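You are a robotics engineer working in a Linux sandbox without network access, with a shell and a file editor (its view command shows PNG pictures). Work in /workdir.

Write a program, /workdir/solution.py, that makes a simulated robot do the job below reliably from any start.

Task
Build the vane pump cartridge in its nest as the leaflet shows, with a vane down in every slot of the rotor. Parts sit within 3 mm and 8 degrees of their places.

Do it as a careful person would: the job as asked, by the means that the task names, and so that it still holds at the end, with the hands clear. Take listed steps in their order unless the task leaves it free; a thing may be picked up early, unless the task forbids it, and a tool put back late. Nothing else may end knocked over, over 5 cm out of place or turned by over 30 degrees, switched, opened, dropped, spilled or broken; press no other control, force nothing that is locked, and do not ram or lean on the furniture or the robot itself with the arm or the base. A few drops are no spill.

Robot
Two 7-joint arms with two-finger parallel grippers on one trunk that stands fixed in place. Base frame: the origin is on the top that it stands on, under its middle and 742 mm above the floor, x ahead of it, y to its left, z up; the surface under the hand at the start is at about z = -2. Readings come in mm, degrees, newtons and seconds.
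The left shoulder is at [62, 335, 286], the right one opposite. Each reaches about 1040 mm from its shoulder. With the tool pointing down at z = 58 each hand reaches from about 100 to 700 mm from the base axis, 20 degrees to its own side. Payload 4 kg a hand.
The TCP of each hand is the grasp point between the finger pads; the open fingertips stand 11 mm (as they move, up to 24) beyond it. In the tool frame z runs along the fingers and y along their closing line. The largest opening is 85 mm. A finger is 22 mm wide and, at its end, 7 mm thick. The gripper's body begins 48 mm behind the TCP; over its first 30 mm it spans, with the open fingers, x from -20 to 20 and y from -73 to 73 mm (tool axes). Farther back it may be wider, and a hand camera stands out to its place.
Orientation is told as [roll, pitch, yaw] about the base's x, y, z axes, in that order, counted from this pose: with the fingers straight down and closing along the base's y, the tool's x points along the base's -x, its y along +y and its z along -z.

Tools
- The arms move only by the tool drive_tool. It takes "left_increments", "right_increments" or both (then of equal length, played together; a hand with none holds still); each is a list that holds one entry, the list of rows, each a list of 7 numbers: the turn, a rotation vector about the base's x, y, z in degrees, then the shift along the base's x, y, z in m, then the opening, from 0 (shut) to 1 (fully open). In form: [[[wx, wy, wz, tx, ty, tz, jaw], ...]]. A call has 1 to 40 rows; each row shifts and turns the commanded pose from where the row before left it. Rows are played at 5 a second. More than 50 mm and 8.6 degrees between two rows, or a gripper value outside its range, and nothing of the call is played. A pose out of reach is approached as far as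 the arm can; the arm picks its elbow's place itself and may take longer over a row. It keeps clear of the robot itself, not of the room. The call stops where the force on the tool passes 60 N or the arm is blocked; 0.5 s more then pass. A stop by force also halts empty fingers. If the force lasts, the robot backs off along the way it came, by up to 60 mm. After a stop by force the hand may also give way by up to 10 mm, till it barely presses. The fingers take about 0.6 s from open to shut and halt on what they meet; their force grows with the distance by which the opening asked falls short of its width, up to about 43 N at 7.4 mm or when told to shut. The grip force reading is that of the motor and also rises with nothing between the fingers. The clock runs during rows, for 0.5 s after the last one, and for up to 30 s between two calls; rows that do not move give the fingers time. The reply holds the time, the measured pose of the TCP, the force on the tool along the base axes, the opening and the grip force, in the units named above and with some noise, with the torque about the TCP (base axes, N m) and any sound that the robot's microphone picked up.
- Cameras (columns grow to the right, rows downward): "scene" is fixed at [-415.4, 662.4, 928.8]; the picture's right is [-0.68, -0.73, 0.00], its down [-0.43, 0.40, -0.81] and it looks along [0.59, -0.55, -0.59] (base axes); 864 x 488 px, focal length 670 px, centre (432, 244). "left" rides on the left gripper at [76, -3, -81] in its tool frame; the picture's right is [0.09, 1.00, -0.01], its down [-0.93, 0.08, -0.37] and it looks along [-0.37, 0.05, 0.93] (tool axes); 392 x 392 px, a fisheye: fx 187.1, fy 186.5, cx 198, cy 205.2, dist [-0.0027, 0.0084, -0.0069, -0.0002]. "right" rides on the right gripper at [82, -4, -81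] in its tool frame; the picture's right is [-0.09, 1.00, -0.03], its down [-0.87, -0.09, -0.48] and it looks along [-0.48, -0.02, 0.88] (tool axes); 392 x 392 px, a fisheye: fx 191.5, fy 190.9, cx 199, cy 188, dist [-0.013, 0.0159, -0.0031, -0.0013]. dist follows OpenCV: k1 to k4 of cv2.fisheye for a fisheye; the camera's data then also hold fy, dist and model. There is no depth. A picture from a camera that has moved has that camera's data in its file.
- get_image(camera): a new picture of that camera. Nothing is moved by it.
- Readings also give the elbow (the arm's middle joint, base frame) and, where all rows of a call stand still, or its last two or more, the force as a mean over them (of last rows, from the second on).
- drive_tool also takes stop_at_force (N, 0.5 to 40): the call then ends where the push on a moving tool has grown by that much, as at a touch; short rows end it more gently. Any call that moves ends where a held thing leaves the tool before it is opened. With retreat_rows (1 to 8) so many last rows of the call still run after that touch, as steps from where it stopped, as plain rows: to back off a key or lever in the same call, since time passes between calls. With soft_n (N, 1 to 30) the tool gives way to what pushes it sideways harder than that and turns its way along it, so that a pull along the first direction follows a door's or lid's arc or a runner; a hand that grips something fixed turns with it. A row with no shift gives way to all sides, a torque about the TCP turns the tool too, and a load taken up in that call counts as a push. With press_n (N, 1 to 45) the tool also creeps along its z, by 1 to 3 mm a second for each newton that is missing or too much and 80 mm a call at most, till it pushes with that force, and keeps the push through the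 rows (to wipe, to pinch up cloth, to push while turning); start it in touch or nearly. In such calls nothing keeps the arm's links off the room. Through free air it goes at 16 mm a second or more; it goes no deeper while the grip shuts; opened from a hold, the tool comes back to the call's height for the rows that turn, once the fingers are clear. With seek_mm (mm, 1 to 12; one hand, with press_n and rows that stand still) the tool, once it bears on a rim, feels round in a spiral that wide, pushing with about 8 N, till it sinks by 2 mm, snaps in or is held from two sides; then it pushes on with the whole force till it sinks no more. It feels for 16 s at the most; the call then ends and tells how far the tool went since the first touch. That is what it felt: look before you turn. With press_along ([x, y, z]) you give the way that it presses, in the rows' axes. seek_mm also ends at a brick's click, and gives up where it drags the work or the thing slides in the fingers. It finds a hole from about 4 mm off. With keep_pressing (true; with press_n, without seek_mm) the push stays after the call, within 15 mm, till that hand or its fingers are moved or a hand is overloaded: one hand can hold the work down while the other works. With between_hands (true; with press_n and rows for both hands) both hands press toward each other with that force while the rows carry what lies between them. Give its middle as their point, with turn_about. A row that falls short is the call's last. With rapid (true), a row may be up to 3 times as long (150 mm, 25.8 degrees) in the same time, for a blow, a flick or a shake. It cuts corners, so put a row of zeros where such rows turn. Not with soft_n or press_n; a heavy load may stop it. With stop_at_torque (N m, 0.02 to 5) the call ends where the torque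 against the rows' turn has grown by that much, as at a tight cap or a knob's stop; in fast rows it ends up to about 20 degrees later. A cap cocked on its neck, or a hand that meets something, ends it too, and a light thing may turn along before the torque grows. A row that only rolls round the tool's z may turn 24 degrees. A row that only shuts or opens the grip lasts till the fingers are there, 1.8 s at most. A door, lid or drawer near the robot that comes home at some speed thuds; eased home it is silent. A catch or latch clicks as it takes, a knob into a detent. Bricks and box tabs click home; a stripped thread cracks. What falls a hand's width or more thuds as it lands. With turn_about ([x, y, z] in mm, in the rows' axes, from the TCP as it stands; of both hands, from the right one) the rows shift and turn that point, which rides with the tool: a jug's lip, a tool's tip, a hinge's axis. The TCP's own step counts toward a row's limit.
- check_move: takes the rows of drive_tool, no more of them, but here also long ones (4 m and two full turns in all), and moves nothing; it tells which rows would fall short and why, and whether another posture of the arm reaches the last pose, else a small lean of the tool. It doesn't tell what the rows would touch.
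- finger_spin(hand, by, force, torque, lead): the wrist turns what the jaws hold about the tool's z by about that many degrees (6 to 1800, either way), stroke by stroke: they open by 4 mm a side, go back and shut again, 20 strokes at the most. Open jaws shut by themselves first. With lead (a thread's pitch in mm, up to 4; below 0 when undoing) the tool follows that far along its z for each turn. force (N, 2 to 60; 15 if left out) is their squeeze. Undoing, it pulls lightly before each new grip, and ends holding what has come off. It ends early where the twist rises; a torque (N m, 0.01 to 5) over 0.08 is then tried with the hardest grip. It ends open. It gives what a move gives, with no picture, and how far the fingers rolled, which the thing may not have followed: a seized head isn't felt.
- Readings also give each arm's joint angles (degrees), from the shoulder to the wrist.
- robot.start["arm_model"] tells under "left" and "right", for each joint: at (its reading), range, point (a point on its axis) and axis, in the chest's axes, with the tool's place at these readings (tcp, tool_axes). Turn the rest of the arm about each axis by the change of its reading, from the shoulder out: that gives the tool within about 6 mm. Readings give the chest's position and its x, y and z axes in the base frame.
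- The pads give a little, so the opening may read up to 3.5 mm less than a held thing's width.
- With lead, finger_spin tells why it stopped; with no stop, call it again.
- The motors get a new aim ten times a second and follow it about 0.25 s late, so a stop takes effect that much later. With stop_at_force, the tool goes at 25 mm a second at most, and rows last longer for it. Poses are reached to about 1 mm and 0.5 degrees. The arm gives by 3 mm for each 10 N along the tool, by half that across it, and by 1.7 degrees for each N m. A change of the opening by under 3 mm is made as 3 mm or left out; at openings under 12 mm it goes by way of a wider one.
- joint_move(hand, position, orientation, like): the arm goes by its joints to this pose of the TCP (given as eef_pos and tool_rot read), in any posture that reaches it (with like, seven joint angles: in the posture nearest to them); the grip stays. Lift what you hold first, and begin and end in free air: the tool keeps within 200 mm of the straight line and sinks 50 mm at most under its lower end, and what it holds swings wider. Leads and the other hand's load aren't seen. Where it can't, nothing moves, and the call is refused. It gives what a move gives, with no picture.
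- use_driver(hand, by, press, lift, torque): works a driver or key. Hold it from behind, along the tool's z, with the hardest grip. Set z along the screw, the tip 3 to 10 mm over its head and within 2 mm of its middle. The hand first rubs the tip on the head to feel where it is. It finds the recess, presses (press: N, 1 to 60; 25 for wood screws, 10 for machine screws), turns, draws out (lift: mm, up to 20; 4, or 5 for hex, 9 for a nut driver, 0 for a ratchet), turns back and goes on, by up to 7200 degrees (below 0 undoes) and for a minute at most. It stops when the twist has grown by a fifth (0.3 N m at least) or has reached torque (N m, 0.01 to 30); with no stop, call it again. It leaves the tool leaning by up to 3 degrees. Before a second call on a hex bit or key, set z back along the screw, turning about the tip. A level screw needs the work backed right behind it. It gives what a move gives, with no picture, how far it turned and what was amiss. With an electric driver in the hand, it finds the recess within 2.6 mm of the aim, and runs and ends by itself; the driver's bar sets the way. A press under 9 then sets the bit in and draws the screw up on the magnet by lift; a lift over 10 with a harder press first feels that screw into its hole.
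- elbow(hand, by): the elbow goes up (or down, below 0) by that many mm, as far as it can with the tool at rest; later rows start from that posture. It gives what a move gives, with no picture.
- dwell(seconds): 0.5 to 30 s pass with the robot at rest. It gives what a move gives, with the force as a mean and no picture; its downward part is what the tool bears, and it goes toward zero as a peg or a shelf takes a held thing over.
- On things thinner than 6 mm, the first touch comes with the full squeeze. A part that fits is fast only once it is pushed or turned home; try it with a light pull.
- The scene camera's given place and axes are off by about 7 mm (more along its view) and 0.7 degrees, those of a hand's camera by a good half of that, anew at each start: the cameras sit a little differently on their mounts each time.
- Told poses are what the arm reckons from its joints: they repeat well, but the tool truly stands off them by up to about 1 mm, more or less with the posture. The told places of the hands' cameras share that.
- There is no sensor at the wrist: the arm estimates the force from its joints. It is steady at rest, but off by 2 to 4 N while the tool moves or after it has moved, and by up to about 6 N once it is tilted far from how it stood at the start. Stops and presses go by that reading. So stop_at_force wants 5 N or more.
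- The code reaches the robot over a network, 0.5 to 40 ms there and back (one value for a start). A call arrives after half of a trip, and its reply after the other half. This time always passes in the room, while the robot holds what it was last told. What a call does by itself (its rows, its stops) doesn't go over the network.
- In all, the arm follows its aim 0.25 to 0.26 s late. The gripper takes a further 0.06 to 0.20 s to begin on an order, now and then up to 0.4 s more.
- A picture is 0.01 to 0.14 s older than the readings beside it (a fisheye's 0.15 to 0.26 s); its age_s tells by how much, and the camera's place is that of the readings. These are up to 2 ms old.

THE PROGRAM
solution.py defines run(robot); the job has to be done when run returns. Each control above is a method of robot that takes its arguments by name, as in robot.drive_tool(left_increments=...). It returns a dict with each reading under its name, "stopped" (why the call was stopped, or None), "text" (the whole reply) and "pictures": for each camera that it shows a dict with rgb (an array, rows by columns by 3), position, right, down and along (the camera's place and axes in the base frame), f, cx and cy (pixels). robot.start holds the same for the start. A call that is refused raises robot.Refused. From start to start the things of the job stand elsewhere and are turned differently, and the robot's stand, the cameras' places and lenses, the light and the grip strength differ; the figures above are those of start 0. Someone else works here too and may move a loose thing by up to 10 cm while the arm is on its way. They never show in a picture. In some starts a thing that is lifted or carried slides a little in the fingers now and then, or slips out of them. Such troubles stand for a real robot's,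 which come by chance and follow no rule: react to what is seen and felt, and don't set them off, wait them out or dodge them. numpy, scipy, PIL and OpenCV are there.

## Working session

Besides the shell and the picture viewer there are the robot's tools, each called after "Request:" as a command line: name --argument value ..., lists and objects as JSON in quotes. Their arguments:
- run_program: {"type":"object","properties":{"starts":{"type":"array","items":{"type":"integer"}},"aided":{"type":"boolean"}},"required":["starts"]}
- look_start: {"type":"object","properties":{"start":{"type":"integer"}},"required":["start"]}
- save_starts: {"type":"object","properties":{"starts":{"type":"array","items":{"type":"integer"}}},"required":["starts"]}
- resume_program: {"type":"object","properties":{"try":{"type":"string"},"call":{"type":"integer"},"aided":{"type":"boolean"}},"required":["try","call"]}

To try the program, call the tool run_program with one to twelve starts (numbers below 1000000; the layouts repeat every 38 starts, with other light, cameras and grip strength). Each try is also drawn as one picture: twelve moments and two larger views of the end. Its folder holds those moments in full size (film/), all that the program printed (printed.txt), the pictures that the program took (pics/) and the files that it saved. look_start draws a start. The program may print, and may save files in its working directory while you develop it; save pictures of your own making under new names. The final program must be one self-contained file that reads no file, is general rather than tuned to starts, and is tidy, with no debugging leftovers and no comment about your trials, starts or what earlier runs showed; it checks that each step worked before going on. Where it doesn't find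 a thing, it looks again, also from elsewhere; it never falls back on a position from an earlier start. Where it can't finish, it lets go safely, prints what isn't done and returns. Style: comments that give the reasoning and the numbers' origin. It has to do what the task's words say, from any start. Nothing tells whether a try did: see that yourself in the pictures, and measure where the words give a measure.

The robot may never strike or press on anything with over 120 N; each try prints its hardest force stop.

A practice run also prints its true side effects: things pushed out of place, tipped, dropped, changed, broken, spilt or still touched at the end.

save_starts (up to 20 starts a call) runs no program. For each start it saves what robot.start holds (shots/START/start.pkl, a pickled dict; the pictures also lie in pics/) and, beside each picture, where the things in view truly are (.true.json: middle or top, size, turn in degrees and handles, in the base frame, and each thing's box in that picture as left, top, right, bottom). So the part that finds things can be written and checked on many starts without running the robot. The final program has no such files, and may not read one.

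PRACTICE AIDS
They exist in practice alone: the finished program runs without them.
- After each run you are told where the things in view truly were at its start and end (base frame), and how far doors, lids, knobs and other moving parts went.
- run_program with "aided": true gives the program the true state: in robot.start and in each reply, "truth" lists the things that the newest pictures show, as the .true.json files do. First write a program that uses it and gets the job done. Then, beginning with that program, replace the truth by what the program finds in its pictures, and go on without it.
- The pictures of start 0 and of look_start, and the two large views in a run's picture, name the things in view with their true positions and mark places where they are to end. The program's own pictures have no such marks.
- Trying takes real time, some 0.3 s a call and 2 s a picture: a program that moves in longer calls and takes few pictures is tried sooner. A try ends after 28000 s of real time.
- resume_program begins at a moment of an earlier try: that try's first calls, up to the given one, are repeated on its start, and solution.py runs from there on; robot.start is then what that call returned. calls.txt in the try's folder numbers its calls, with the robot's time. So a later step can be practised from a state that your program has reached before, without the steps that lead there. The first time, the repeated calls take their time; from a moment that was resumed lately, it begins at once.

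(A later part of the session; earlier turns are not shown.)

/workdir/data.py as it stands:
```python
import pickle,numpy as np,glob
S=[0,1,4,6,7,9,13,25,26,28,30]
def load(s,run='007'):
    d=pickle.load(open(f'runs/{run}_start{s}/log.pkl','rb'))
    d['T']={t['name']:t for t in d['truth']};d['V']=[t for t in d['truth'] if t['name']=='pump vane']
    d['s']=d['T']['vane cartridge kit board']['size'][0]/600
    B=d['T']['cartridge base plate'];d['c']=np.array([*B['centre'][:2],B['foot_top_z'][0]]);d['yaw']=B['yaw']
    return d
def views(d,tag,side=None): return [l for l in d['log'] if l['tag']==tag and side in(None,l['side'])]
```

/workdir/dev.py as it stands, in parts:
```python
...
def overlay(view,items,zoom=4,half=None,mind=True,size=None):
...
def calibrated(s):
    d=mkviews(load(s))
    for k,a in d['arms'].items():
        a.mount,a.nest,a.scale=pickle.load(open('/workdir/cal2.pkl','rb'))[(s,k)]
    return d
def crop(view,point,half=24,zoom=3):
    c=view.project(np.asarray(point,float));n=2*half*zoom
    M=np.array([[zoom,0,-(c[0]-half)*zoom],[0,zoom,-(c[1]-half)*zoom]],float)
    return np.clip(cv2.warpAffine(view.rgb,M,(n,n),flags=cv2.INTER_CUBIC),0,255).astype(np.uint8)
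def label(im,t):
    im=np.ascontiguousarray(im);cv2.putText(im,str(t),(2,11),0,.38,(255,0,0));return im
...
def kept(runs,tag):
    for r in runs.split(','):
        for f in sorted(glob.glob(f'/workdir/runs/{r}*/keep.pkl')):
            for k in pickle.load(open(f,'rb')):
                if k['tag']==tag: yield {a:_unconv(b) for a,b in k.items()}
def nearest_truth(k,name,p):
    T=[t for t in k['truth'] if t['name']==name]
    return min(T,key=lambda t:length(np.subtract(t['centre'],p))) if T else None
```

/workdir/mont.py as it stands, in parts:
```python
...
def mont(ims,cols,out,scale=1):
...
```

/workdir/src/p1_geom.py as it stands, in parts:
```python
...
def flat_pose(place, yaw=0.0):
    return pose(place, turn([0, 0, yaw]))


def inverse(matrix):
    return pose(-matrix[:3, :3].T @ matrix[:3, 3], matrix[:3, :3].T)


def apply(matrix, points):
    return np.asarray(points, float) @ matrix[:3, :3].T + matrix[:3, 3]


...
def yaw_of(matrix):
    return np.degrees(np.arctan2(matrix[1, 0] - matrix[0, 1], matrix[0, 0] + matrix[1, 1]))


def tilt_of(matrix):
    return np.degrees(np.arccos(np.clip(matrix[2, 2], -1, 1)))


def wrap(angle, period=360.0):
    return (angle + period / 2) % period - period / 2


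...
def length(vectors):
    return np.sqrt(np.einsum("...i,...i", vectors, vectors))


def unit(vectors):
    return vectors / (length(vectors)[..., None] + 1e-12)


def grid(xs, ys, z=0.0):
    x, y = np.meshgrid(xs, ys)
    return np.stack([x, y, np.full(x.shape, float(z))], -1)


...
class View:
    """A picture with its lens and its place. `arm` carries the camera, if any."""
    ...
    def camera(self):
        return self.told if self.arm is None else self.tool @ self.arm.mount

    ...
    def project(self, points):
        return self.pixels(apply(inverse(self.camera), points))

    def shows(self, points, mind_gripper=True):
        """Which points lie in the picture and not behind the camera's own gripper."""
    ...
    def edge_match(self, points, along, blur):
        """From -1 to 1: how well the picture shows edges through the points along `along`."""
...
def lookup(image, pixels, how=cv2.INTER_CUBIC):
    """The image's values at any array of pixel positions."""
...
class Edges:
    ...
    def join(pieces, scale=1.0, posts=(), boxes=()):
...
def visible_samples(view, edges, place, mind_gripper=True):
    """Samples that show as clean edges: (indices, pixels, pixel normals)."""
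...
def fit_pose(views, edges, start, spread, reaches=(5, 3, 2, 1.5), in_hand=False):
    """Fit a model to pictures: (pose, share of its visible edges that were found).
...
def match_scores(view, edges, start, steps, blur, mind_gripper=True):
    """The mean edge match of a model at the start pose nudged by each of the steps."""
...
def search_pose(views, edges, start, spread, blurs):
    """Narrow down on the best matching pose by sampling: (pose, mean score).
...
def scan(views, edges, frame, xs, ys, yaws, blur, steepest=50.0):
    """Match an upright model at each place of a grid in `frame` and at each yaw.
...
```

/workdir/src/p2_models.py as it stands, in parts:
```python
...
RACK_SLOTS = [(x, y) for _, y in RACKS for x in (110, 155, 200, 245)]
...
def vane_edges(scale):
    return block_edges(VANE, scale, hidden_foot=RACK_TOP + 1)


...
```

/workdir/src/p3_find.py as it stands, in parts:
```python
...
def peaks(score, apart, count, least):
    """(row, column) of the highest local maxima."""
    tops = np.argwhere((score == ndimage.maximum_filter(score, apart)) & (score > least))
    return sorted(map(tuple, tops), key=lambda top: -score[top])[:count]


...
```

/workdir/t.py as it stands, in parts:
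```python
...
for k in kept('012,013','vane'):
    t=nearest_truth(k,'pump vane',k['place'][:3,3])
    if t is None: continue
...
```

```bash
cd /workdir && cat > leaf.py <<'E'
from dev import *
import json
ims=[]
for s in range(38):
    st=pickle.load(open(f'shots/{s}/start.pkl','rb'));best=None
    L=None
    for c in ('scene','left','right'):
        for t in json.load(open(f'shots/{s}/pics/000_{c}.true.json')):
            if 'leaflet' in t['name']: L=t
    if L is None: continue
    F=flat_pose([*L['centre'][:2],L['foot_top_z'][0]],L['yaw'])
    w,dp,h=L['size']
    u,v=np.meshgrid(np.linspace(-.5,.5,300),np.linspace(1,0,210))
    P=apply(F,np.stack([u*w,(v-.5)*dp*0.75-dp*.12,v*h],-1))
    n=F[:3,:3]@np.array([0,-.87,.5])
    for c in ('scene','left','right'):
        vw=View(st['pictures'][c]);ray=vw.camera[:3,3]-P[100,150]
        sc=vw.shows(P[::10,::10]).mean()**2*(unit(ray)@n)*vw.focal[0]/length(ray)
        if best is None or sc>best[0]: best=(sc,c,vw)
    if best[0]>0.15:
        ims.append(label(np.clip(lookup(best[2].rgb,best[2].project(P)),0,255).astype(np.uint8),f'{s} {best[1]}'))
mont(ims,6,'v/leaf.png');print(len(ims))
E
python leaf.py
```

```text
Traceback (most recent call last):
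  File "/workdir/leaf.py", line 9, in <module>
    if 'leaflet' in t['name']: L=t
                    ~^^^^^^^^
TypeError: string indices must be integers, not 'str'
```

View /workdir/v/leaf.png

```text
The path /workdir/v/leaf.png does not exist. Please provide a valid path.
```

```bash
cd /workdir && sed -i "s/for t in json.load(open(f'shots\/{s}\/pics\/000_{c}.true.json')):/for t in json.load(open(f'shots\/{s}\/pics\/000_{c}.true.json'))['things']:/" leaf.py && python leaf.py
```

```text
38
```

View /workdir/v/leaf.png

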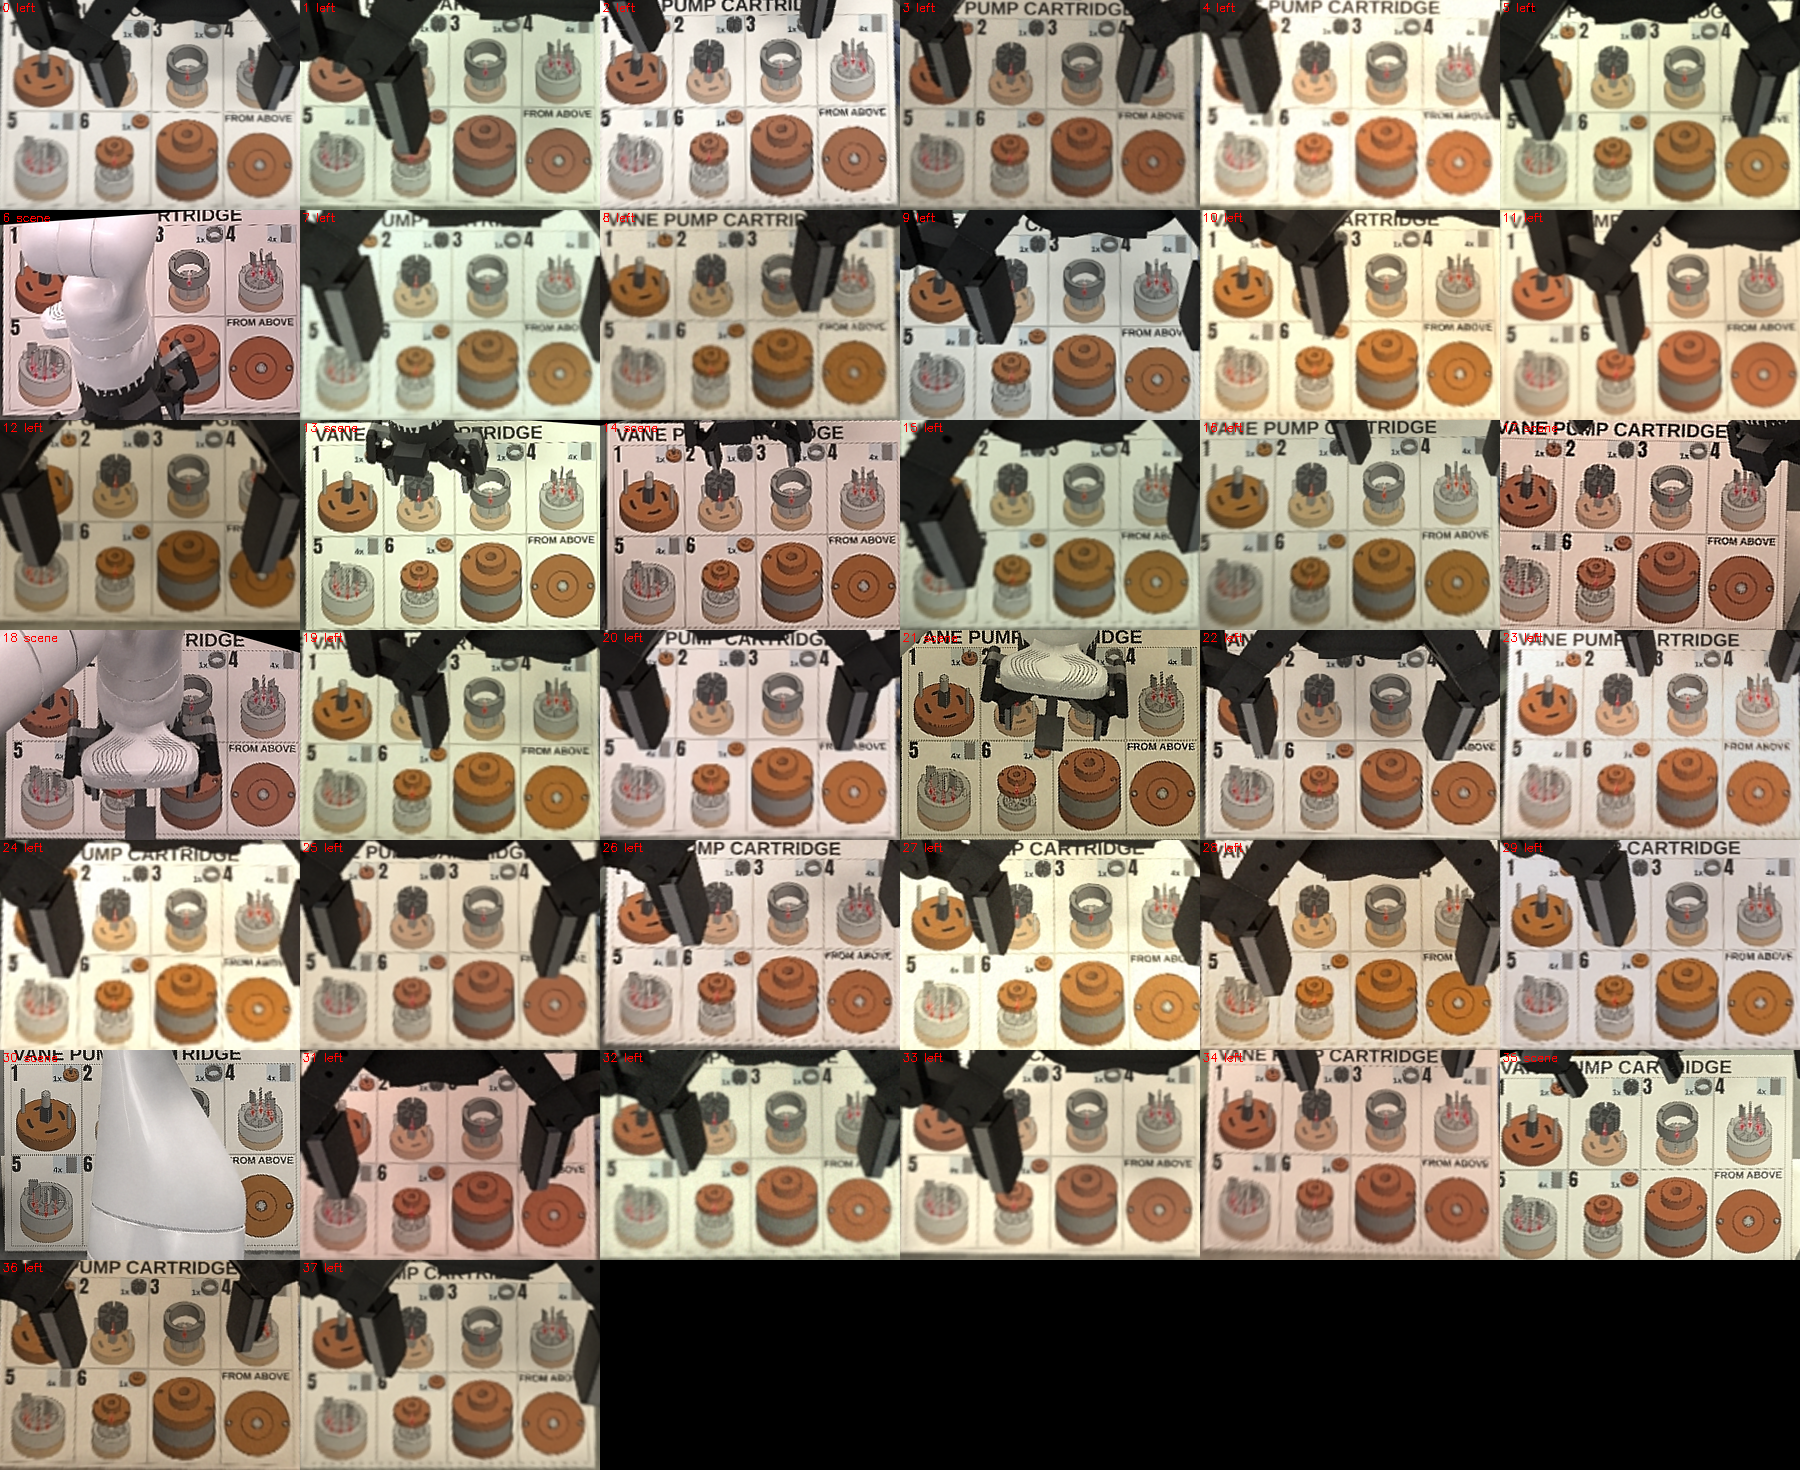

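```bash
cd /workdir && cat > t_v1.py <<'E'
from dev import *
ims=[]
K=list(kept('013_start39,013_start64,013_start44',"vane"))
for i,k in enumerate(K):
    t=nearest_truth(k,'pump vane',k['guess'][:3,3])
    print(i,k['run'],k['call'],t and (np.subtract(t['centre'],k['place'][:3,3]),t['tilt'],t['yaw'],t['size']),round(yaw_of(k['place'])),round(tilt_of(k['place'])))
    if t is None or t['tilt']>3 or length(np.subtract(t['centre'],k['place'][:3,3]))>3:
        for v in k['views']: ims.append(label(overlay(v,[(vane_edges(k['scale']),k['place'])],half=35,size=210),i))
mont(ims,9,'v/a.png')
E
python t_v1.py
```

```text
0 013/39 129 (array([-0.62, -0.06, -0.21]), 0, 6.0, [11.0, 3.0, 25.0]) 7 1
1 013/39 155 (array([-0.63,  0.07,  0.05]), 0, -169.0, [11.0, 3.0, 25.0]) 9 0
2 013/39 181 (array([-0.58, -0.5 , -0.43]), 0, 6.0, [11.0, 3.0, 25.0]) 7 3
3 013/39 207 (array([-1.57,  1.14, -0.53]), 7, 6.0, [11.0, 3.0, 25.0]) 9 3
4 013/39 233 (array([-1.19, -0.44, -0.36]), 0, 5.0, [11.0, 3.0, 25.0]) 8 2
5 013/39 259 (array([-1.08, -0.19, -0.07]), 7, 6.0, [11.0, 3.0, 25.0]) 10 7
6 013/39 285 (array([-0.88,  1.21, -0.26]), 7, 6.0, [11.0, 3.0, 25.0]) 7 5
7 013/39 311 (array([143.94,  90.99,  17.37]), 0, 29.0, [11.0, 3.0, 25.0]) 13 12
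8 013/39 317 (array([-9.91,  2.45,  0.64]), 7, 6.0, [11.0, 3.0, 25.0]) 1 20
9 013/64 140 (array([ 0.8 , -0.55,  0.42]), 0, -171.0, [11.0, 3.0, 25.0]) 8 3
10 013/64 166 (array([ 0.34, -0.28, -0.41]), 7, -3.0, [11.0, 3.0, 25.0]) -5 10
11 013/64 203 (array([0.34, 0.23, 1.5 ]), 0, 177.0, [11.0, 3.0, 25.0]) 0 3
12 013/64 247 (array([-0.22, -0.37, -0.22]), 7, -3.0, [11.0, 3.0, 25.0]) -1 6
13 013/64 273 (array([-0.17, -0.7 , -0.22]), 7, -3.0, [11.0, 3.0, 25.0]) 0 9
14 013/64 298 (array([ 0.25, -0.16, -0.37]), 7, -3.0, [11.0, 3.0, 25.0]) -1 8
15 013/64 341 (array([-0.14, -0.67, -0.37]), 7, -3.0, [11.0, 3.0, 25.0]) -1 9
16 013/64 382 (array([-0.09, -0.23, -0.27]), 7, -3.0, [11.0, 3.0, 25.0]) -3 6
17 013/44 119 (array([ 0.29, -0.38, -0.18]), 7, 140.0, [11.0, 3.0, 25.0]) 134 9
18 013/44 145 (array([ 0.57, -0.26, -0.15]), 7, 140.0, [11.0, 3.0, 25.0]) 138 10
19 013/44 156 (array([ 0.21, -0.34,  0.19]), 0, 140.0, [11.0, 3.0, 25.0]) 140 4
20 013/44 182 (array([-0.24, -0.66, -0.02]), 7, 140.0, [11.0, 3.0, 25.0]) 135 7
21 013/44 208 (array([-0.47, -0.39, -0.33]), 0, -40.0, [11.0, 3.0, 25.0]) 143 0
22 013/44 234 (array([-0.53, -0.79,  0.55]), 0, -44.0, [11.0, 3.0, 25.0]) 136 2
23 013/44 260 (array([-0.69, -1.84,  0.09]), 7, 140.0, [11.0, 3.0, 25.0]) 136 4
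24 013/44 286 (array([-0.19, -1.2 ,  0.12]), 7, 140.0, [11.0, 3.0, 25.0]) 139 4
25 013/44 312 (array([138.91,   8.24,   0.44]), 7, 140.0, [11.0, 3.0, 25.0]) -129 19
26 013/44 325 (array([105.57, -22.5 ,  -0.59]), 7, 140.0, [11.0, 3.0, 25.0]) 140 6
27 013/44 331 (array([119.48,  26.28,   0.88]), 7, 140.0, [11.0, 3.0, 25.0]) 141 14
28 013/44 344 (array([ 86.43, -13.49,  -0.26]), 7, 140.0, [11.0, 3.0, 25.0]) 145 19
29 013/44 350 (array([ 60.28, -50.44,   1.01]), 7, 140.0, [11.0, 3.0, 25.0]) 133 19
```

View /workdir/v/a.png

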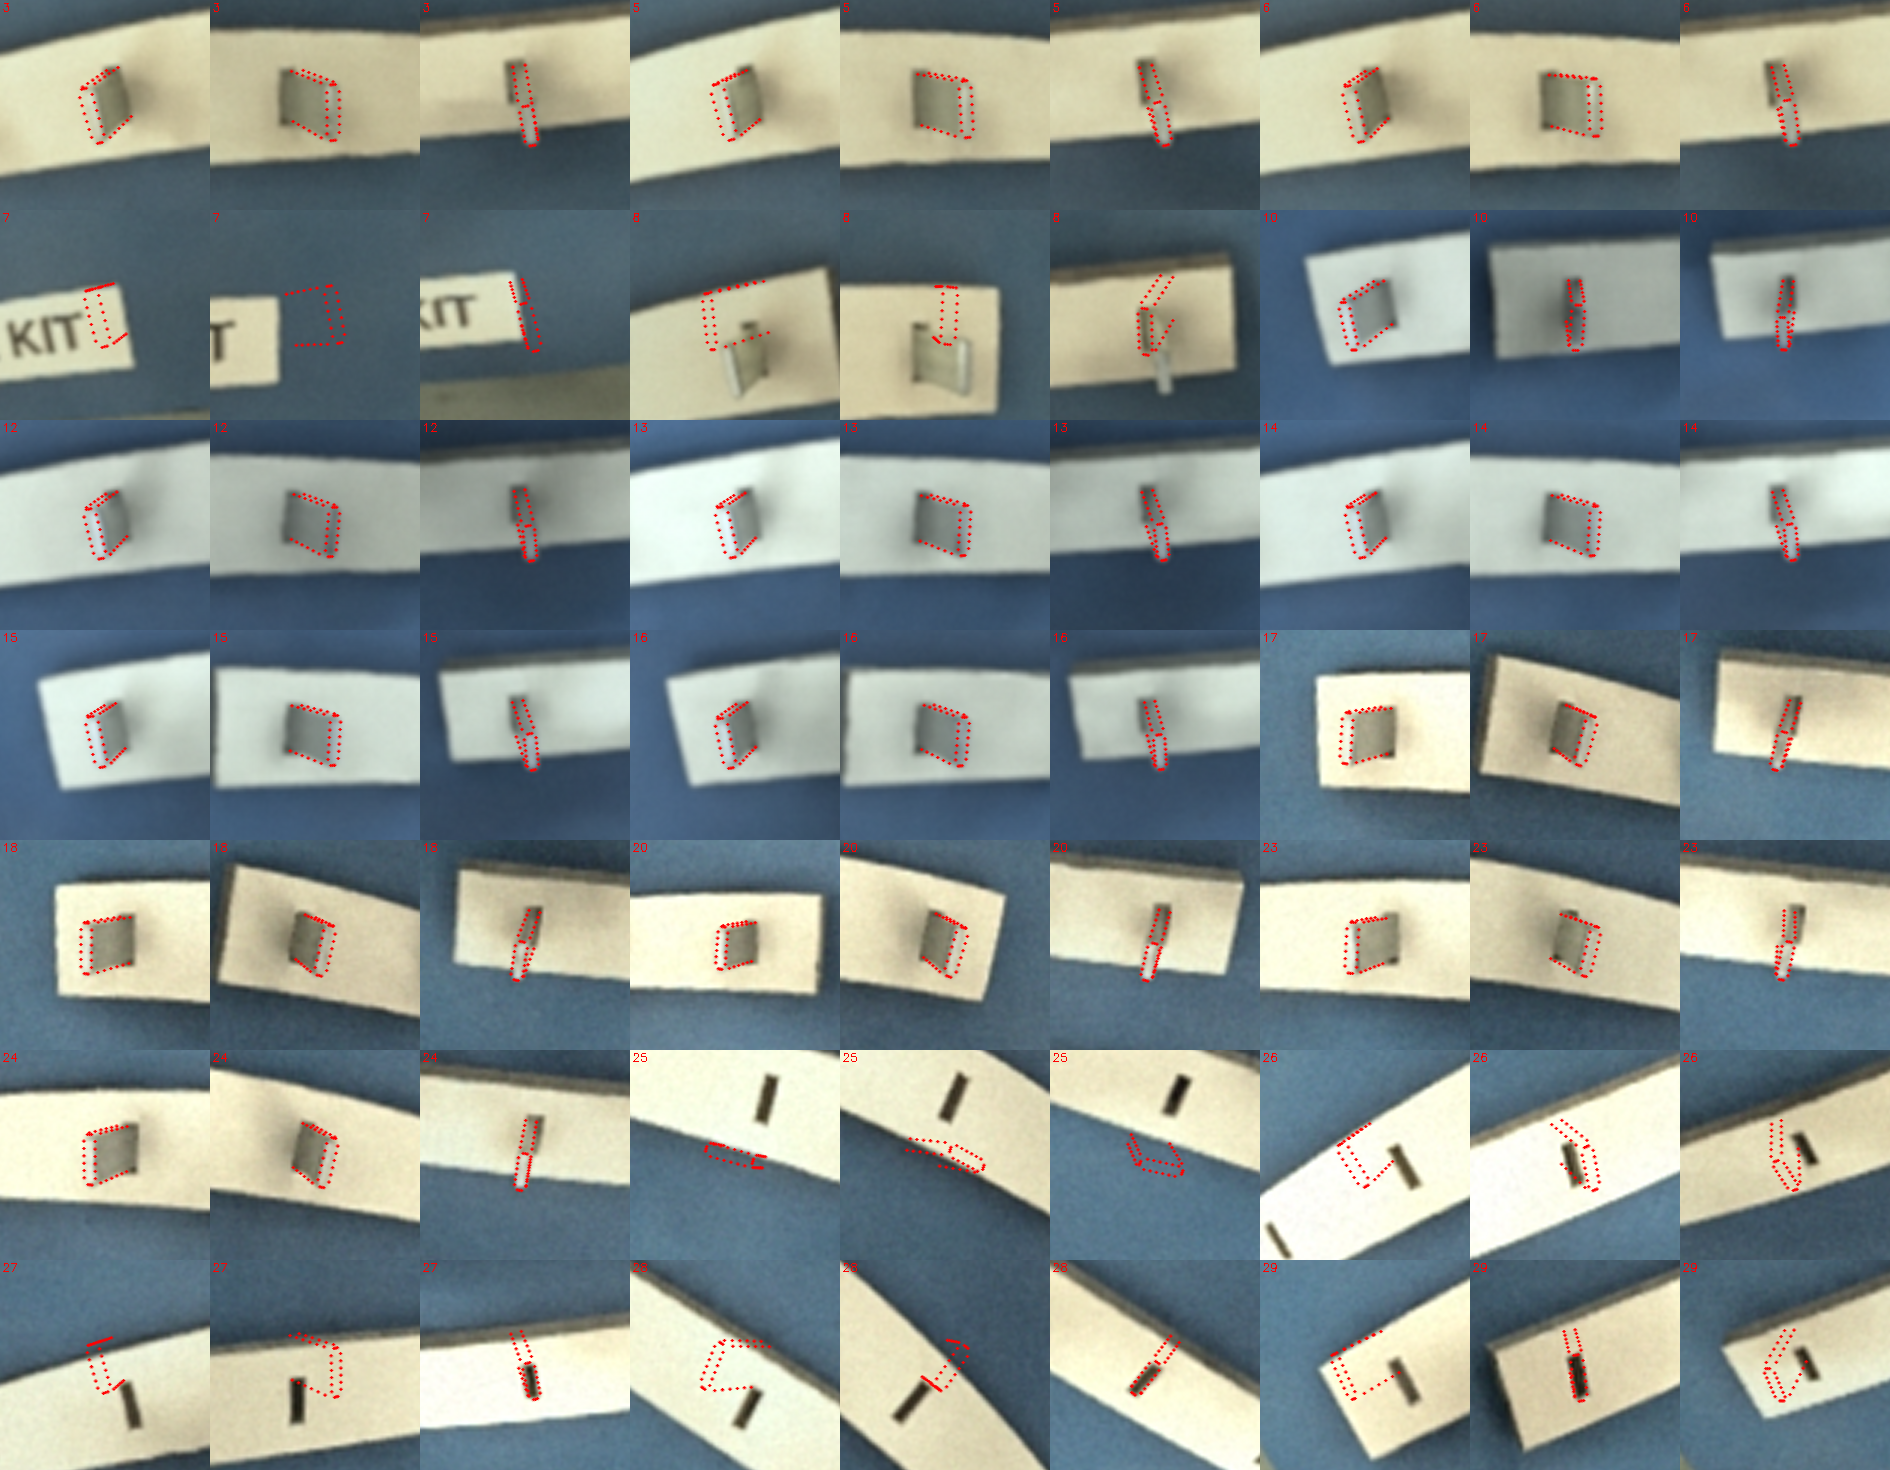

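```bash
cd /workdir && cat > t_v2.py <<'E'
from dev import *
import json
for s in range(38):
    T={}
    for c in ('scene','left','right'):
        for t in json.load(open(f'shots/{s}/pics/000_{c}.true.json'))['things']:
            T[(t['name'],tuple(t['centre']))]=t
    T=list(T.values());B=[t for t in T if t['name']=='cartridge base plate'][0];sc=[t for t in T if 'kit board' in t['name']][0]['size'][0]/600
    N=flat_pose([*B['centre'][:2],B['foot_top_z'][0]],B['yaw'])
    o=[];n=0
    for t in T:
        if t['name']=='pump vane':
            n+=1
            p=apply(inverse(N),t['centre'])/sc;d=min(length(p[:2]-r) for r in RACK_SLOTS)
            y=wrap(t['yaw']-B['yaw']-90,180)
            if d>3 or t['tilt']>0: o.append('(%d,%d,%.0f y%d t%d)'%(*p,y,t['tilt']) if d>3 or t['tilt']>8 or p[2]>13.5 else 't%d'%t['tilt'])
    print(s,n,' '.join(o))
E
python t_v2.py
```

```text
0 8 (89,1,12 y0 t0)
1 8 t7 (199,-103,12 y5 t0) (245,-78,14 y1 t15) t7 t7 (246,1,16 y3 t20)
2 8 (147,-63,12 y-6 t0)
3 8 (200,-105,11 y1 t0)
4 6 (240,-104,12 y-3 t0)
5 8 (142,-62,12 y-4 t0) (243,-60,12 y-9 t0)
6 3 t6 (200,1,13 y1 t13) t6
7 6 (146,-104,12 y2 t0) (208,-102,12 y-8 t0) (97,-23,12 y-17 t0) (189,-19,12 y-6 t0) (255,-23,12 y6 t0)
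8 8 (192,-57,11 y16 t0) (101,19,11 y-12 t0) (150,-21,11 y3 t0)
9 8 
10 7 (112,-19,12 y17 t0) (180,-25,12 y-5 t0)
11 8 (150,19,12 y-13 t0) (245,17,12 y1 t0)
12 8 (99,17,12 y-5 t0) (248,-22,12 y-12 t0)
13 0 
14 0 
15 8 (116,-98,12 y-12 t0) (170,-98,12 y-23 t0) (198,-104,12 y0 t0) (272,-90,12 y-11 t0) (131,-21,12 y-11 t0) (147,-26,12 y-13 t0) (189,-19,12 y-26 t0)
16 8 (143,-99,11 y-16 t0) (202,-102,11 y8 t0) (149,-18,11 y-6 t0) (223,-21,11 y-8 t0) (257,-22,11 y15 t0)Traceback (most recent call last):
  File "/workdir/t_v2.py", line 8, in <module>
    T=list(T.values());B=[t for t in T if t['name']=='cartridge base plate'][0];sc=[t for t in T if 'kit board' in t['name']][0]['size'][0]/600
                                                                                   ~~~~~~~~~~~~~~~~~~~~~~~~~~~~~~~~~~~~~~~~~~^^^
IndexError: list index out of range
```

```bash
cd /workdir && sed -i 's/for s in range(38):/for s in range(18,38):/' t_v2.py && python t_v2.py; cat > t_v3.py <<'E'
from dev import *
d=calibrated(1);ims=[]
for t in d['V']:
    if t['tilt']>8:
        print(t)
        vs=sorted([l['v'] for l in d['log'] if l['v'].shows(np.array([t['centre']]))[0]],key=lambda v:length(v.camera[:3,3]-t['centre']))[:6]
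        ims+=[crop(v,t['centre'],24,6) for v in vs]
mont(ims,6,'v/a.png')
E
python t_v3.py
```

```text
18 4 (265,-95,12 y-2 t0) (166,-21,12 y15 t0)
19 8 t4 t4 t4 t5 t4 t4
20 8 (120,-102,13 y-21 t0) (190,-101,13 y18 t0) (243,-99,13 y8 t0) (101,18,13 y14 t0) (136,21,13 y-12 t0) (178,-19,13 y15 t0) (271,-4,13 y13 t0)
21 7 (209,-98,12 y3 t0) (258,-97,12 y-7 t0) (101,-20,12 y-16 t0)
22 8 (137,-20,12 y-7 t0)
23 8 (150,-60,12 y0 t0) (243,-60,12 y3 t0) (191,-21,12 y-2 t0) (269,-18,12 y-4 t0)
24 8 (121,-99,12 y-8 t0) (211,-99,12 y-3 t0) (149,17,12 y-33 t0)
25 8 (104,-60,11 y0 t0) (158,-100,11 y6 t0) (231,-58,11 y-4 t0) (152,17,11 y-11 t0) (220,-23,11 y10 t0) (239,-23,11 y2 t0)
26 8 t7 (143,-61,11 y12 t0) (201,-77,12 y1 t11) t7 t6 t6 t6
27 8 
28 8 
29 6 (188,-56,12 y15 t0) (230,-62,12 y2 t0) (141,-21,12 y-6 t0) (196,-20,12 y-9 t0)
30 8 (99,19,12 y0 t0) t4
31 8 (114,-24,12 y-32 t0) (250,-20,12 y-1 t0)
32 8 (232,26,12 y8 t0)
33 8 (153,-19,13 y8 t0) (238,-19,13 y-7 t0)
34 8 (110,-26,11 y13 t0) (200,-24,11 y11 t0) (243,-29,11 y11 t0)
35 7 (145,-56,12 y0 t0) (252,-99,12 y-7 t0)
36 8 (252,-100,12 y2 t0) (98,19,12 y-17 t0) (177,-19,12 y34 t0)
37 8 (269,-82,12 y-19 t0)
{'name': 'pump vane', 'centre': [328.0, -261.0, 21.0], 'size': [11.0, 3.0, 25.0], 'yaw': 7.0, 'tilt': 15, 'foot_top_z': [8.0, 35.0]}
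{'name': 'pump vane', 'centre': [414.0, -253.0, 23.0], 'size': [11.0, 3.0, 25.0], 'yaw': 9.0, 'tilt': 20, 'foot_top_z': [9.0, 37.0]}
```

View /workdir/v/a.png

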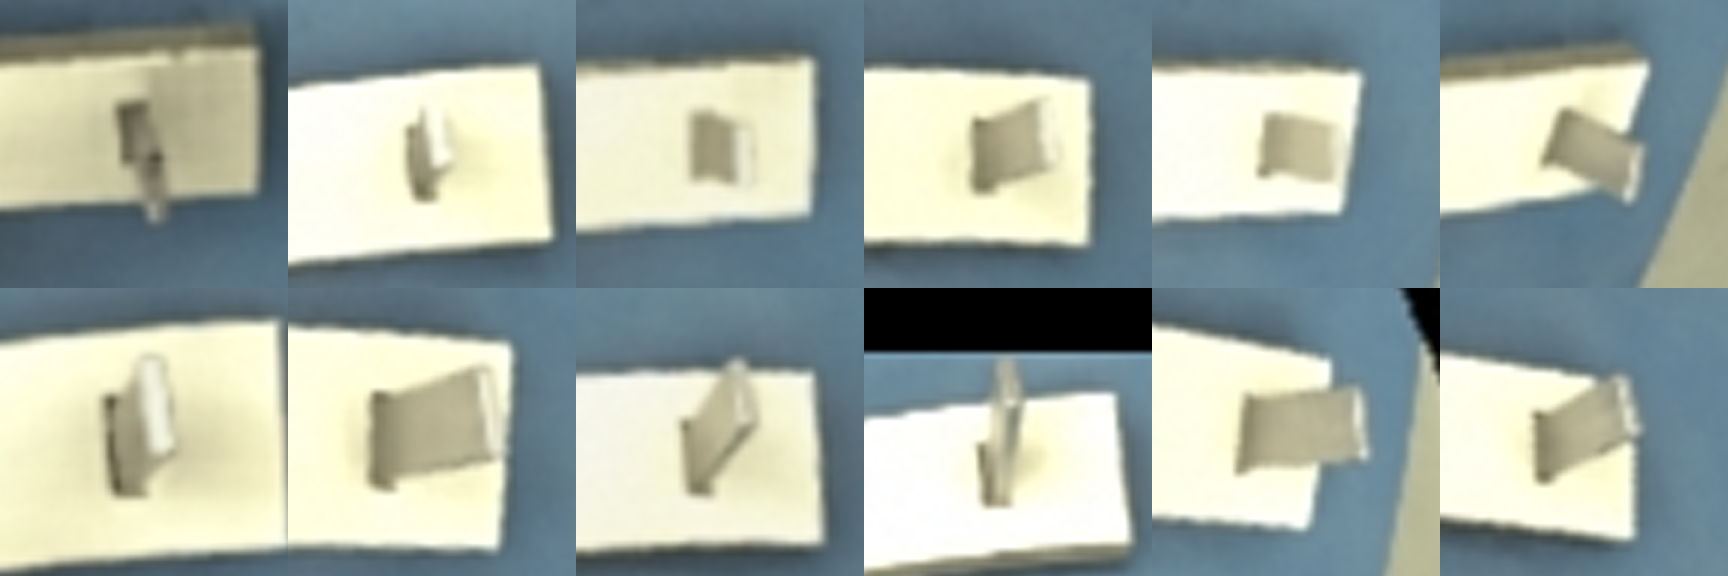

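```bash
cd /workdir && cat > t_v4.py <<'E'
from dev import *
import time
def measure_vane(views, guess, scale):
    edges, span = vane_edges(scale), np.arange(-32.0, 33)
    frame = flat_pose(guess[:3, 3], yaw_of(guess))
    score, yaw = scan(views, edges, frame, span, span, np.arange(-90, 90, 15.0), 0.8)
    score *= length(grid(span, span)) < 22
    fits = [search_pose(views, edges, frame @ flat_pose((span[column], span[row], 0), yaw[row, column]),
                        [1.2, 1.2, 0.6, 7, 1.0, 8], (1.5, 1, 0.7, 0.5, 0.5, 0.5))
            for row, column in peaks(score, 7, 3, -1)]
    return max(fits, key=last_of)
K=list(kept('012,013',"vane"))
for i,k in enumerate(K):
    t0=time.time();place,sc=measure_vane(k['views'],k['guess'],k['scale']);dt=time.time()-t0
    t=nearest_truth(k,'pump vane',place[:3,3])
    e=vane_edges(k['scale'])
    per=[match_scores(v,e,place,np.zeros((1,6)),0.5)[0] for v in k['views']]
    sh=fit_pose(k['views'],e,place,[.3,.3,.3,1,1,1],(1.5,))[1]
    d=place[:3,:3].T@np.subtract(t['centre'],place[:3,3])
    if length(d)>2 or sc<0.42: print(i,k['run'],d.round(1),t['tilt'],round(tilt_of(place)),round(wrap(t['yaw']-yaw_of(place),180)),'sc %.2f'%sc,np.array(per),'sh %.2f'%sh,'z %.1f'%(place[2,3]-k['guess'][2,3]),'%.2f'%dt)
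print(len(K))
E
python t_v4.py
```

```text
1 012/0 [-0.7 -0.1 -1.1] 0 4 -2 sc 0.38 [0.42 0.45 0.28] sh 0.73 z 1.5 0.50
2 012/0 [-0.8 -1.2 -1.3] 0 1 -2 sc 0.40 [0.35 0.37 0.48] sh 0.69 z 1.7 0.47
3 012/0 [-1.   0.9  2.4] 0 10 -9 sc 0.35 [0.47 0.41 0.17] sh 0.55 z -1.8 0.45
4 012/0 [-0.8 -0.4 -0.9] 0 4 -4 sc 0.33 [0.38 0.43 0.17] sh 0.78 z 1.3 0.43
5 012/0 [-0.6  0.1 -1.3] 0 5 -1 sc 0.34 [0.35 0.44 0.25] sh 0.71 z 1.7 0.43
6 012/0 [-0.8 -0.4 -0.8] 0 1 0 sc 0.38 [0.36 0.42 0.4 ] sh 0.68 z 1.2 0.44
7 012/0 [-0.9 -1.  -1.2] 0 1 -1 sc 0.35 [0.38 0.34 0.34] sh 0.71 z 1.6 0.48
8 013/39 [-0.6  0.1 -0.2] 0 1 -1 sc 0.39 [0.41 0.39 0.35] sh 0.73 z 0.8 0.45
10 013/39 [-0.7 -0.4 -0.4] 0 3 -1 sc 0.39 [0.44 0.35 0.4 ] sh 0.69 z 1.0 0.46
11 013/39 [-1.4  0.9 -0.7] 7 5 -4 sc 0.35 [0.38 0.38 0.27] sh 0.62 z 1.3 0.55
12 013/39 [-1.2 -0.3 -0.3] 0 2 -3 sc 0.39 [0.38 0.38 0.46] sh 0.78 z 1.0 0.43
13 013/39 [-1.1 -0.  -0. ] 7 7 -4 sc 0.34 [0.34 0.41 0.28] sh 0.64 z 0.7 0.44
14 013/39 [-0.7  1.3 -0.4] 7 5 -2 sc 0.37 [0.41 0.45 0.27] sh 0.74 z 0.9 0.50
15 013/39 [-75.9 140.5  40. ] 0 11 -65 sc 0.29 [0.46 0.1  0.29] sh 0.36 z 1.2 0.44
16 013/39 [ 0.1  1.  -0.8] 7 7 1 sc 0.33 [0.26 0.38 0.34] sh 0.79 z 1.3 0.43
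21 013/44 [ 0.2  0.7 -0.4] 0 1 -3 sc 0.40 [0.38 0.4  0.41] sh 0.69 z 1.1 0.43
22 013/44 [-0.2  0.9  0.5] 0 2 0 sc 0.40 [0.48 0.44 0.27] sh 0.77 z 0.1 0.44
23 013/44 [-0.6  1.6 -0. ] 7 3 5 sc 0.38 [0.44 0.32 0.38] sh 0.81 z 0.7 0.43
25 013/44 [101.2 -75.6   5.1] 7 4 89 sc 0.27 [0.37 0.37 0.08] sh 0.28 z 1.9 0.45
26 013/44 [ 54.9 -95.5 -36.9] 7 22 -88 sc 0.24 [-0.    0.46  0.27] sh 0.52 z 1.3 0.43
27 013/44 [110.7 -64.7  -3. ] 7 8 -86 sc 0.26 [0.47 0.3  0.02] sh 0.42 z 2.6 0.43
28 013/44 [-52.1  65.3  22.2] 7 20 -88 sc 0.28 [0.45 0.04 0.36] sh 0.51 z 0.1 0.42
29 013/44 [-79.2   2.8  -0.4] 7 21 1 sc 0.20 [0.28 0.23 0.08] sh 0.31 z 0.4 0.43
34 013/45 [ 0.  -0.4 -0.2] 0 2 0 sc 0.35 [0.36 0.3  0.36] sh 0.65 z 0.3 0.46
36 013/45 [-0.6  1.3 -0.1] 0 6 -2 sc 0.38 [0.38 0.36 0.39] sh 0.70 z 0.4 0.47
37 013/45 [ 0.2  0.  -0.2] 0 1 -1 sc 0.38 [0.38 0.4  0.41] sh 0.69 z 0.3 0.44
38 013/47 [ 0.5 -0.5  0.7] 0 3 -3 sc 0.29 [0.35 0.18 0.36] sh 0.69 z -0.6 0.43
39 013/47 [ 0.3 -0.  -0.4] 0 2 -1 sc 0.32 [0.33 0.33 0.29] sh 0.75 z 0.4 0.46
40 013/47 [ 0.2 -0.5  0.1] 0 4 -1 sc 0.33 [0.34 0.26 0.42] sh 0.79 z -0.1 0.45
41 013/47 [ -2.  -12.4  -3.5] 0 7 -89 sc 0.26 [ 0.41  0.39 -0.01] sh 0.36 z 2.1 0.44
42 013/47 [-13.1 -12.5  -4.5] 0 6 -88 sc 0.26 [ 0.37  0.39 -0.  ] sh 0.32 z 2.5 0.51
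43 013/47 [ 42.3 145.  -13.1] 0 4 88 sc 0.31 [0.   0.44 0.47] sh 0.32 z 3.4 0.46
44 013/47 [ -2.3 -12.1  -4.1] 0 7 -90 sc 0.27 [0.39 0.42 0.01] sh 0.41 z 2.8 0.45
45 013/47 [ -4.6 -13.   -2.5] 0 7 -90 sc 0.27 [ 0.41  0.43 -0.02] sh 0.45 z 1.5 0.46
46 013/47 [-0.2  0.  -0.4] 0 0 -2 sc 0.31 [0.32 0.26 0.36] sh 0.71 z 0.4 0.48
48 013/51 [  6.7 -13.5  -5.2] 0 4 -89 sc 0.35 [0.49 0.49 0.07] sh 0.70 z 4.0 0.45
49 013/51 [-0.1 -0.5 -0.5] 0 3 5 sc 0.36 [0.3  0.35 0.42] sh 0.71 z 0.4 0.44
50 013/51 [ 2.5 13.  -5.5] 0 6 -89 sc 0.32 [0.49 0.46 0.01] sh 0.59 z 4.1 0.46
51 013/51 [-15.4  14.9  -6.5] 0 9 -89 sc 0.32 [0.49 0.46 0.01] sh 0.60 z 3.1 0.47
52 013/51 [ 2.6 13.7 -4.8] 0 8 -88 sc 0.29 [ 0.47  0.44 -0.03] sh 0.73 z 2.6 0.43
53 013/51 [ 8.7 -2.3 -1.7] 0 22 3 sc 0.29 [0.3  0.44 0.14] sh 0.43 z 1.4 0.44
54 013/51 [  7.4 -13.9  -3.8] 0 4 89 sc 0.33 [0.51 0.46 0.03] sh 0.72 z 2.8 0.44
55 013/63 [ 0.1  0.1 -1.3] 0 3 -2 sc 0.36 [0.57 0.36 0.15] sh 0.70 z 0.4 0.44
56 013/63 [-0.3  0.9 -1.1] 0 5 0 sc 0.29 [0.49 0.35 0.04] sh 0.66 z 0.2 0.45
57 013/63 [-0.1  0.8 -1.4] 0 2 8 sc 0.35 [0.36 0.37 0.33] sh 0.51 z 0.5 0.44
59 013/63 [-1.4  1.  -2. ] 0 4 -4 sc 0.43 [0.45 0.46 0.38] sh 0.69 z 1.2 0.44
60 013/63 [-1.2 -0.2 -1.2] 0 1 -3 sc 0.41 [0.48 0.44 0.31] sh 0.69 z 0.3 0.43
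64 013/64 [ 0.5 -0.3 -0.5] 7 10 2 sc 0.30 [0.37 0.21 0.33] sh 0.65 z 1.1 0.44
65 013/64 [0.2 0.2 2.3] 0 2 -3 sc 0.32 [0.31 0.42 0.22] sh 0.53 z -1.7 0.44
66 013/64 [  9.3 -12.5  -3. ] 7 2 -89 sc 0.28 [0.37 0.39 0.08] sh 0.44 z 3.1 0.44
67 013/64 [-0.2 -0.8 -0.3] 7 9 -3 sc 0.36 [0.32 0.42 0.33] sh 0.69 z 1.0 0.46
68 013/64 [ 0.3 -0.2 -0.4] 7 8 -2 sc 0.39 [0.36 0.49 0.31] sh 0.73 z 1.0 0.46
69 013/64 [-0.2 -0.7 -0.7] 7 8 -1 sc 0.41 [0.4  0.52 0.32] sh 0.80 z 1.4 0.44
70 013/64 [ 0.  -1.1 -0.6] 7 9 -1 sc 0.39 [0.4  0.47 0.31] sh 0.79 z 1.4 0.44
71 013/66 [ 0.2 -0.  -0.4] 0 2 1 sc 0.36 [0.43 0.21 0.43] sh 0.62 z 0.5 0.42
72 013/66 [-0.2  0.2 -0.2] 0 3 -1 sc 0.38 [0.44 0.28 0.41] sh 0.69 z 0.3 0.42
73 013/66 [-0.4 -0.8 -0.8] 0 2 1 sc 0.34 [0.39 0.3  0.32] sh 0.62 z 0.9 0.44
74 013/66 [-0.9  0.2 -0.3] 0 4 -1 sc 0.31 [0.36 0.28 0.3 ] sh 0.66 z 0.4 0.42
75 013/66 [-0.5 -1.2 -0.5] 0 3 1 sc 0.32 [0.37 0.31 0.29] sh 0.60 z 0.6 0.44
76 013/66 [-0.3  0.  -0.1] 0 4 2 sc 0.35 [0.39 0.31 0.35] sh 0.65 z 0.2 0.43
77 013/66 [-0.   0.4 -0.2] 0 3 -1 sc 0.35 [0.38 0.31 0.37] sh 0.65 z 0.3 0.46
78 013/66 [-0.2 -0.7 -0.7] 0 1 3 sc 0.36 [0.37 0.28 0.44] sh 0.75 z 0.8 0.47
79
```

```bash
cd /workdir && cat > t_v5.py <<'E'
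from dev import *
K=list(kept('012,013',"vane"))
rows=[]
for i,k in enumerate(K):
    views,scale=k['views'],k['scale'];e=vane_edges(scale)
    span=np.arange(-42.0, 43);frame=flat_pose(k['guess'][:3,3],yaw_of(k['nest']))
    score, yaw = scan(views, e, frame, span, span, np.arange(0, 180, 15.0), 0.8)
    th=score-np.maximum(ndimage.grey_opening(score, (1, 19)), ndimage.grey_opening(score, (25, 1)))
    m=length(grid(span, span)) < 30
    for rank,(r,c) in enumerate(peaks(th*m,7,4,-1)):
        place,sc=search_pose(views,e,frame@flat_pose((span[c],span[r],0),yaw[r,c]),[1.2,1.2,.6,7,1,8],(1.5,1,.7,.5,.5,.5))
        t=nearest_truth(k,'pump vane',place[:3,3]);d=length(np.subtract(t['centre'],place[:3,3])[:2]);dy=abs(wrap(t['yaw']-yaw_of(place),180))
        M=[]
        for v in views:
            idx=visible_samples(v,e,place)[0];a=np.full(len(e.points),np.nan)
            a[idx]=v.edge_match(apply(place,e.points[idx]),e.along[idx]@place[:3,:3].T,.5);M.append(a)
        rows.append(dict(i=i,rank=rank,th=th[r,c],sc=sc,d=d,dy=dy,M=np.array(M),axis=np.abs(e.along).argmax(1),place=place))
pickle.dump(rows,open('t5.pkl','wb'))
E
time python t_v5.py; cat > t_v6.py <<'E'
from dev import *
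import warnings;warnings.simplefilter('ignore')
R=pickle.load(open('t5.pkl','rb'))
T=[r for r in R if r['d']<2.2 and r['dy']<12];F=[r for r in R if r['d']>5]
print(len(T),len(F),len({r['i'] for r in T}),np.bincount([min(q['rank'] for q in T if q['i']==i) for i in {r['i'] for r in T}]))
def g(r,ax): return np.nanmean(r['M'][:,np.isin(r['axis'],ax)],1)
S=dict(th=lambda r:r['th'],sc=lambda r:r['sc'],minview=lambda r:np.nanmin(g(r,[0,1,2])),up=lambda r:np.nanmean(g(r,[2])),short=lambda r:np.nanmean(g(r,[1])),top=lambda r:np.nanmean(g(r,[0])),
 mingrp=lambda r:np.nanmean(np.minimum(g(r,[0]),g(r,[1,2]))),
 geo=lambda r:np.exp(np.nanmean(np.log(np.maximum(np.r_[g(r,[0]),g(r,[1]),g(r,[2])],0)+.05))),
 geo2=lambda r:np.exp(np.nanmean(np.log(np.maximum(np.r_[g(r,[0]),g(r,[1,2])],0)+.05))),
 sh=lambda r:np.nanmean(np.clip(r['M']/.1,-1,1)),sh2=lambda r:np.nanmean(np.clip(r['M']/.25,-1,1)))
for n,f in S.items():
    a=np.sort([max(f(r) for r in T if r['i']==i) for i in {r['i'] for r in T}]);b=-np.sort([-f(r) for r in F])
    print(n,a[:6],np.median(a).round(2),b[:6])
print([(r['i'],round(r['d'],1),round(r['sc'],2),round(S['sh'](r),2)) for r in R if 2.2<=r['d']<=5])
E
python t_v6.py
```

```text
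73 232 72 [71  1]
th [0.11 0.12 0.13 0.14 0.15 0.15] 0.2 [0.15 0.12 0.12 0.12 0.11 0.11]
sc [0.25 0.26 0.27 0.28 0.28 0.29] 0.37 [0.38 0.36 0.36 0.35 0.32 0.32]
minview [0.04 0.15 0.15 0.17 0.18 0.2 ] 0.31 [0.3  0.29 0.25 0.25 0.25 0.25]
up [0.24 0.24 0.25 0.25 0.25 0.26] 0.4 [0.59 0.55 0.5  0.49 0.48 0.47]
short [-0.01  0.03  0.06  0.06  0.07  0.08] 0.23 [0.54 0.54 0.53 0.51 0.51 0.51]
top [0.26 0.26 0.28 0.28 0.28 0.29] 0.38 [0.47 0.44 0.43 0.43 0.42 0.41]
mingrp [0.16 0.18 0.19 0.21 0.21 0.22] 0.31 [0.28 0.27 0.27 0.27 0.27 0.26]
geo [0.22 0.23 0.25 0.25 0.25 0.26] 0.32 [0.29 0.28 0.27 0.26 0.25 0.25]
geo2 [0.29 0.3  0.3  0.3  0.3  0.32] 0.4 [0.34 0.33 0.33 0.32 0.32 0.3 ]
sh [0.49 0.55 0.57 0.57 0.57 0.57] 0.74 [0.59 0.55 0.54 0.53 0.53 0.53]
sh2 [0.5  0.53 0.54 0.55 0.56 0.56] 0.7 [0.54 0.52 0.51 0.51 0.51 0.51]
[(2, np.float64(2.5), np.float64(0.2), np.float64(0.41)), (4, np.float64(3.4), np.float64(0.19), np.float64(0.3)), (5, np.float64(4.4), np.float64(0.22), np.float64(0.39)), (6, np.float64(4.1), np.float64(0.21), np.float64(0.39)), (7, np.float64(2.6), np.float64(0.22), np.float64(0.5)), (11, np.float64(4.6), np.float64(0.21), np.float64(0.52)), (42, np.float64(4.1), np.float64(0.19), np.float64(0.36)), (73, np.float64(5.0), np.float64(0.2), np.float64(0.43)), (74, np.float64(4.3), np.float64(0.16), np.float64(0.27)), (75, np.float64(3.9), np.float64(0.19), np.float64(0.33)), (76, np.float64(4.1), np.float64(0.18), np.float64(0.28))]
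real	0m49.449s
user	0m42.037s
sys	0m4.106s
```

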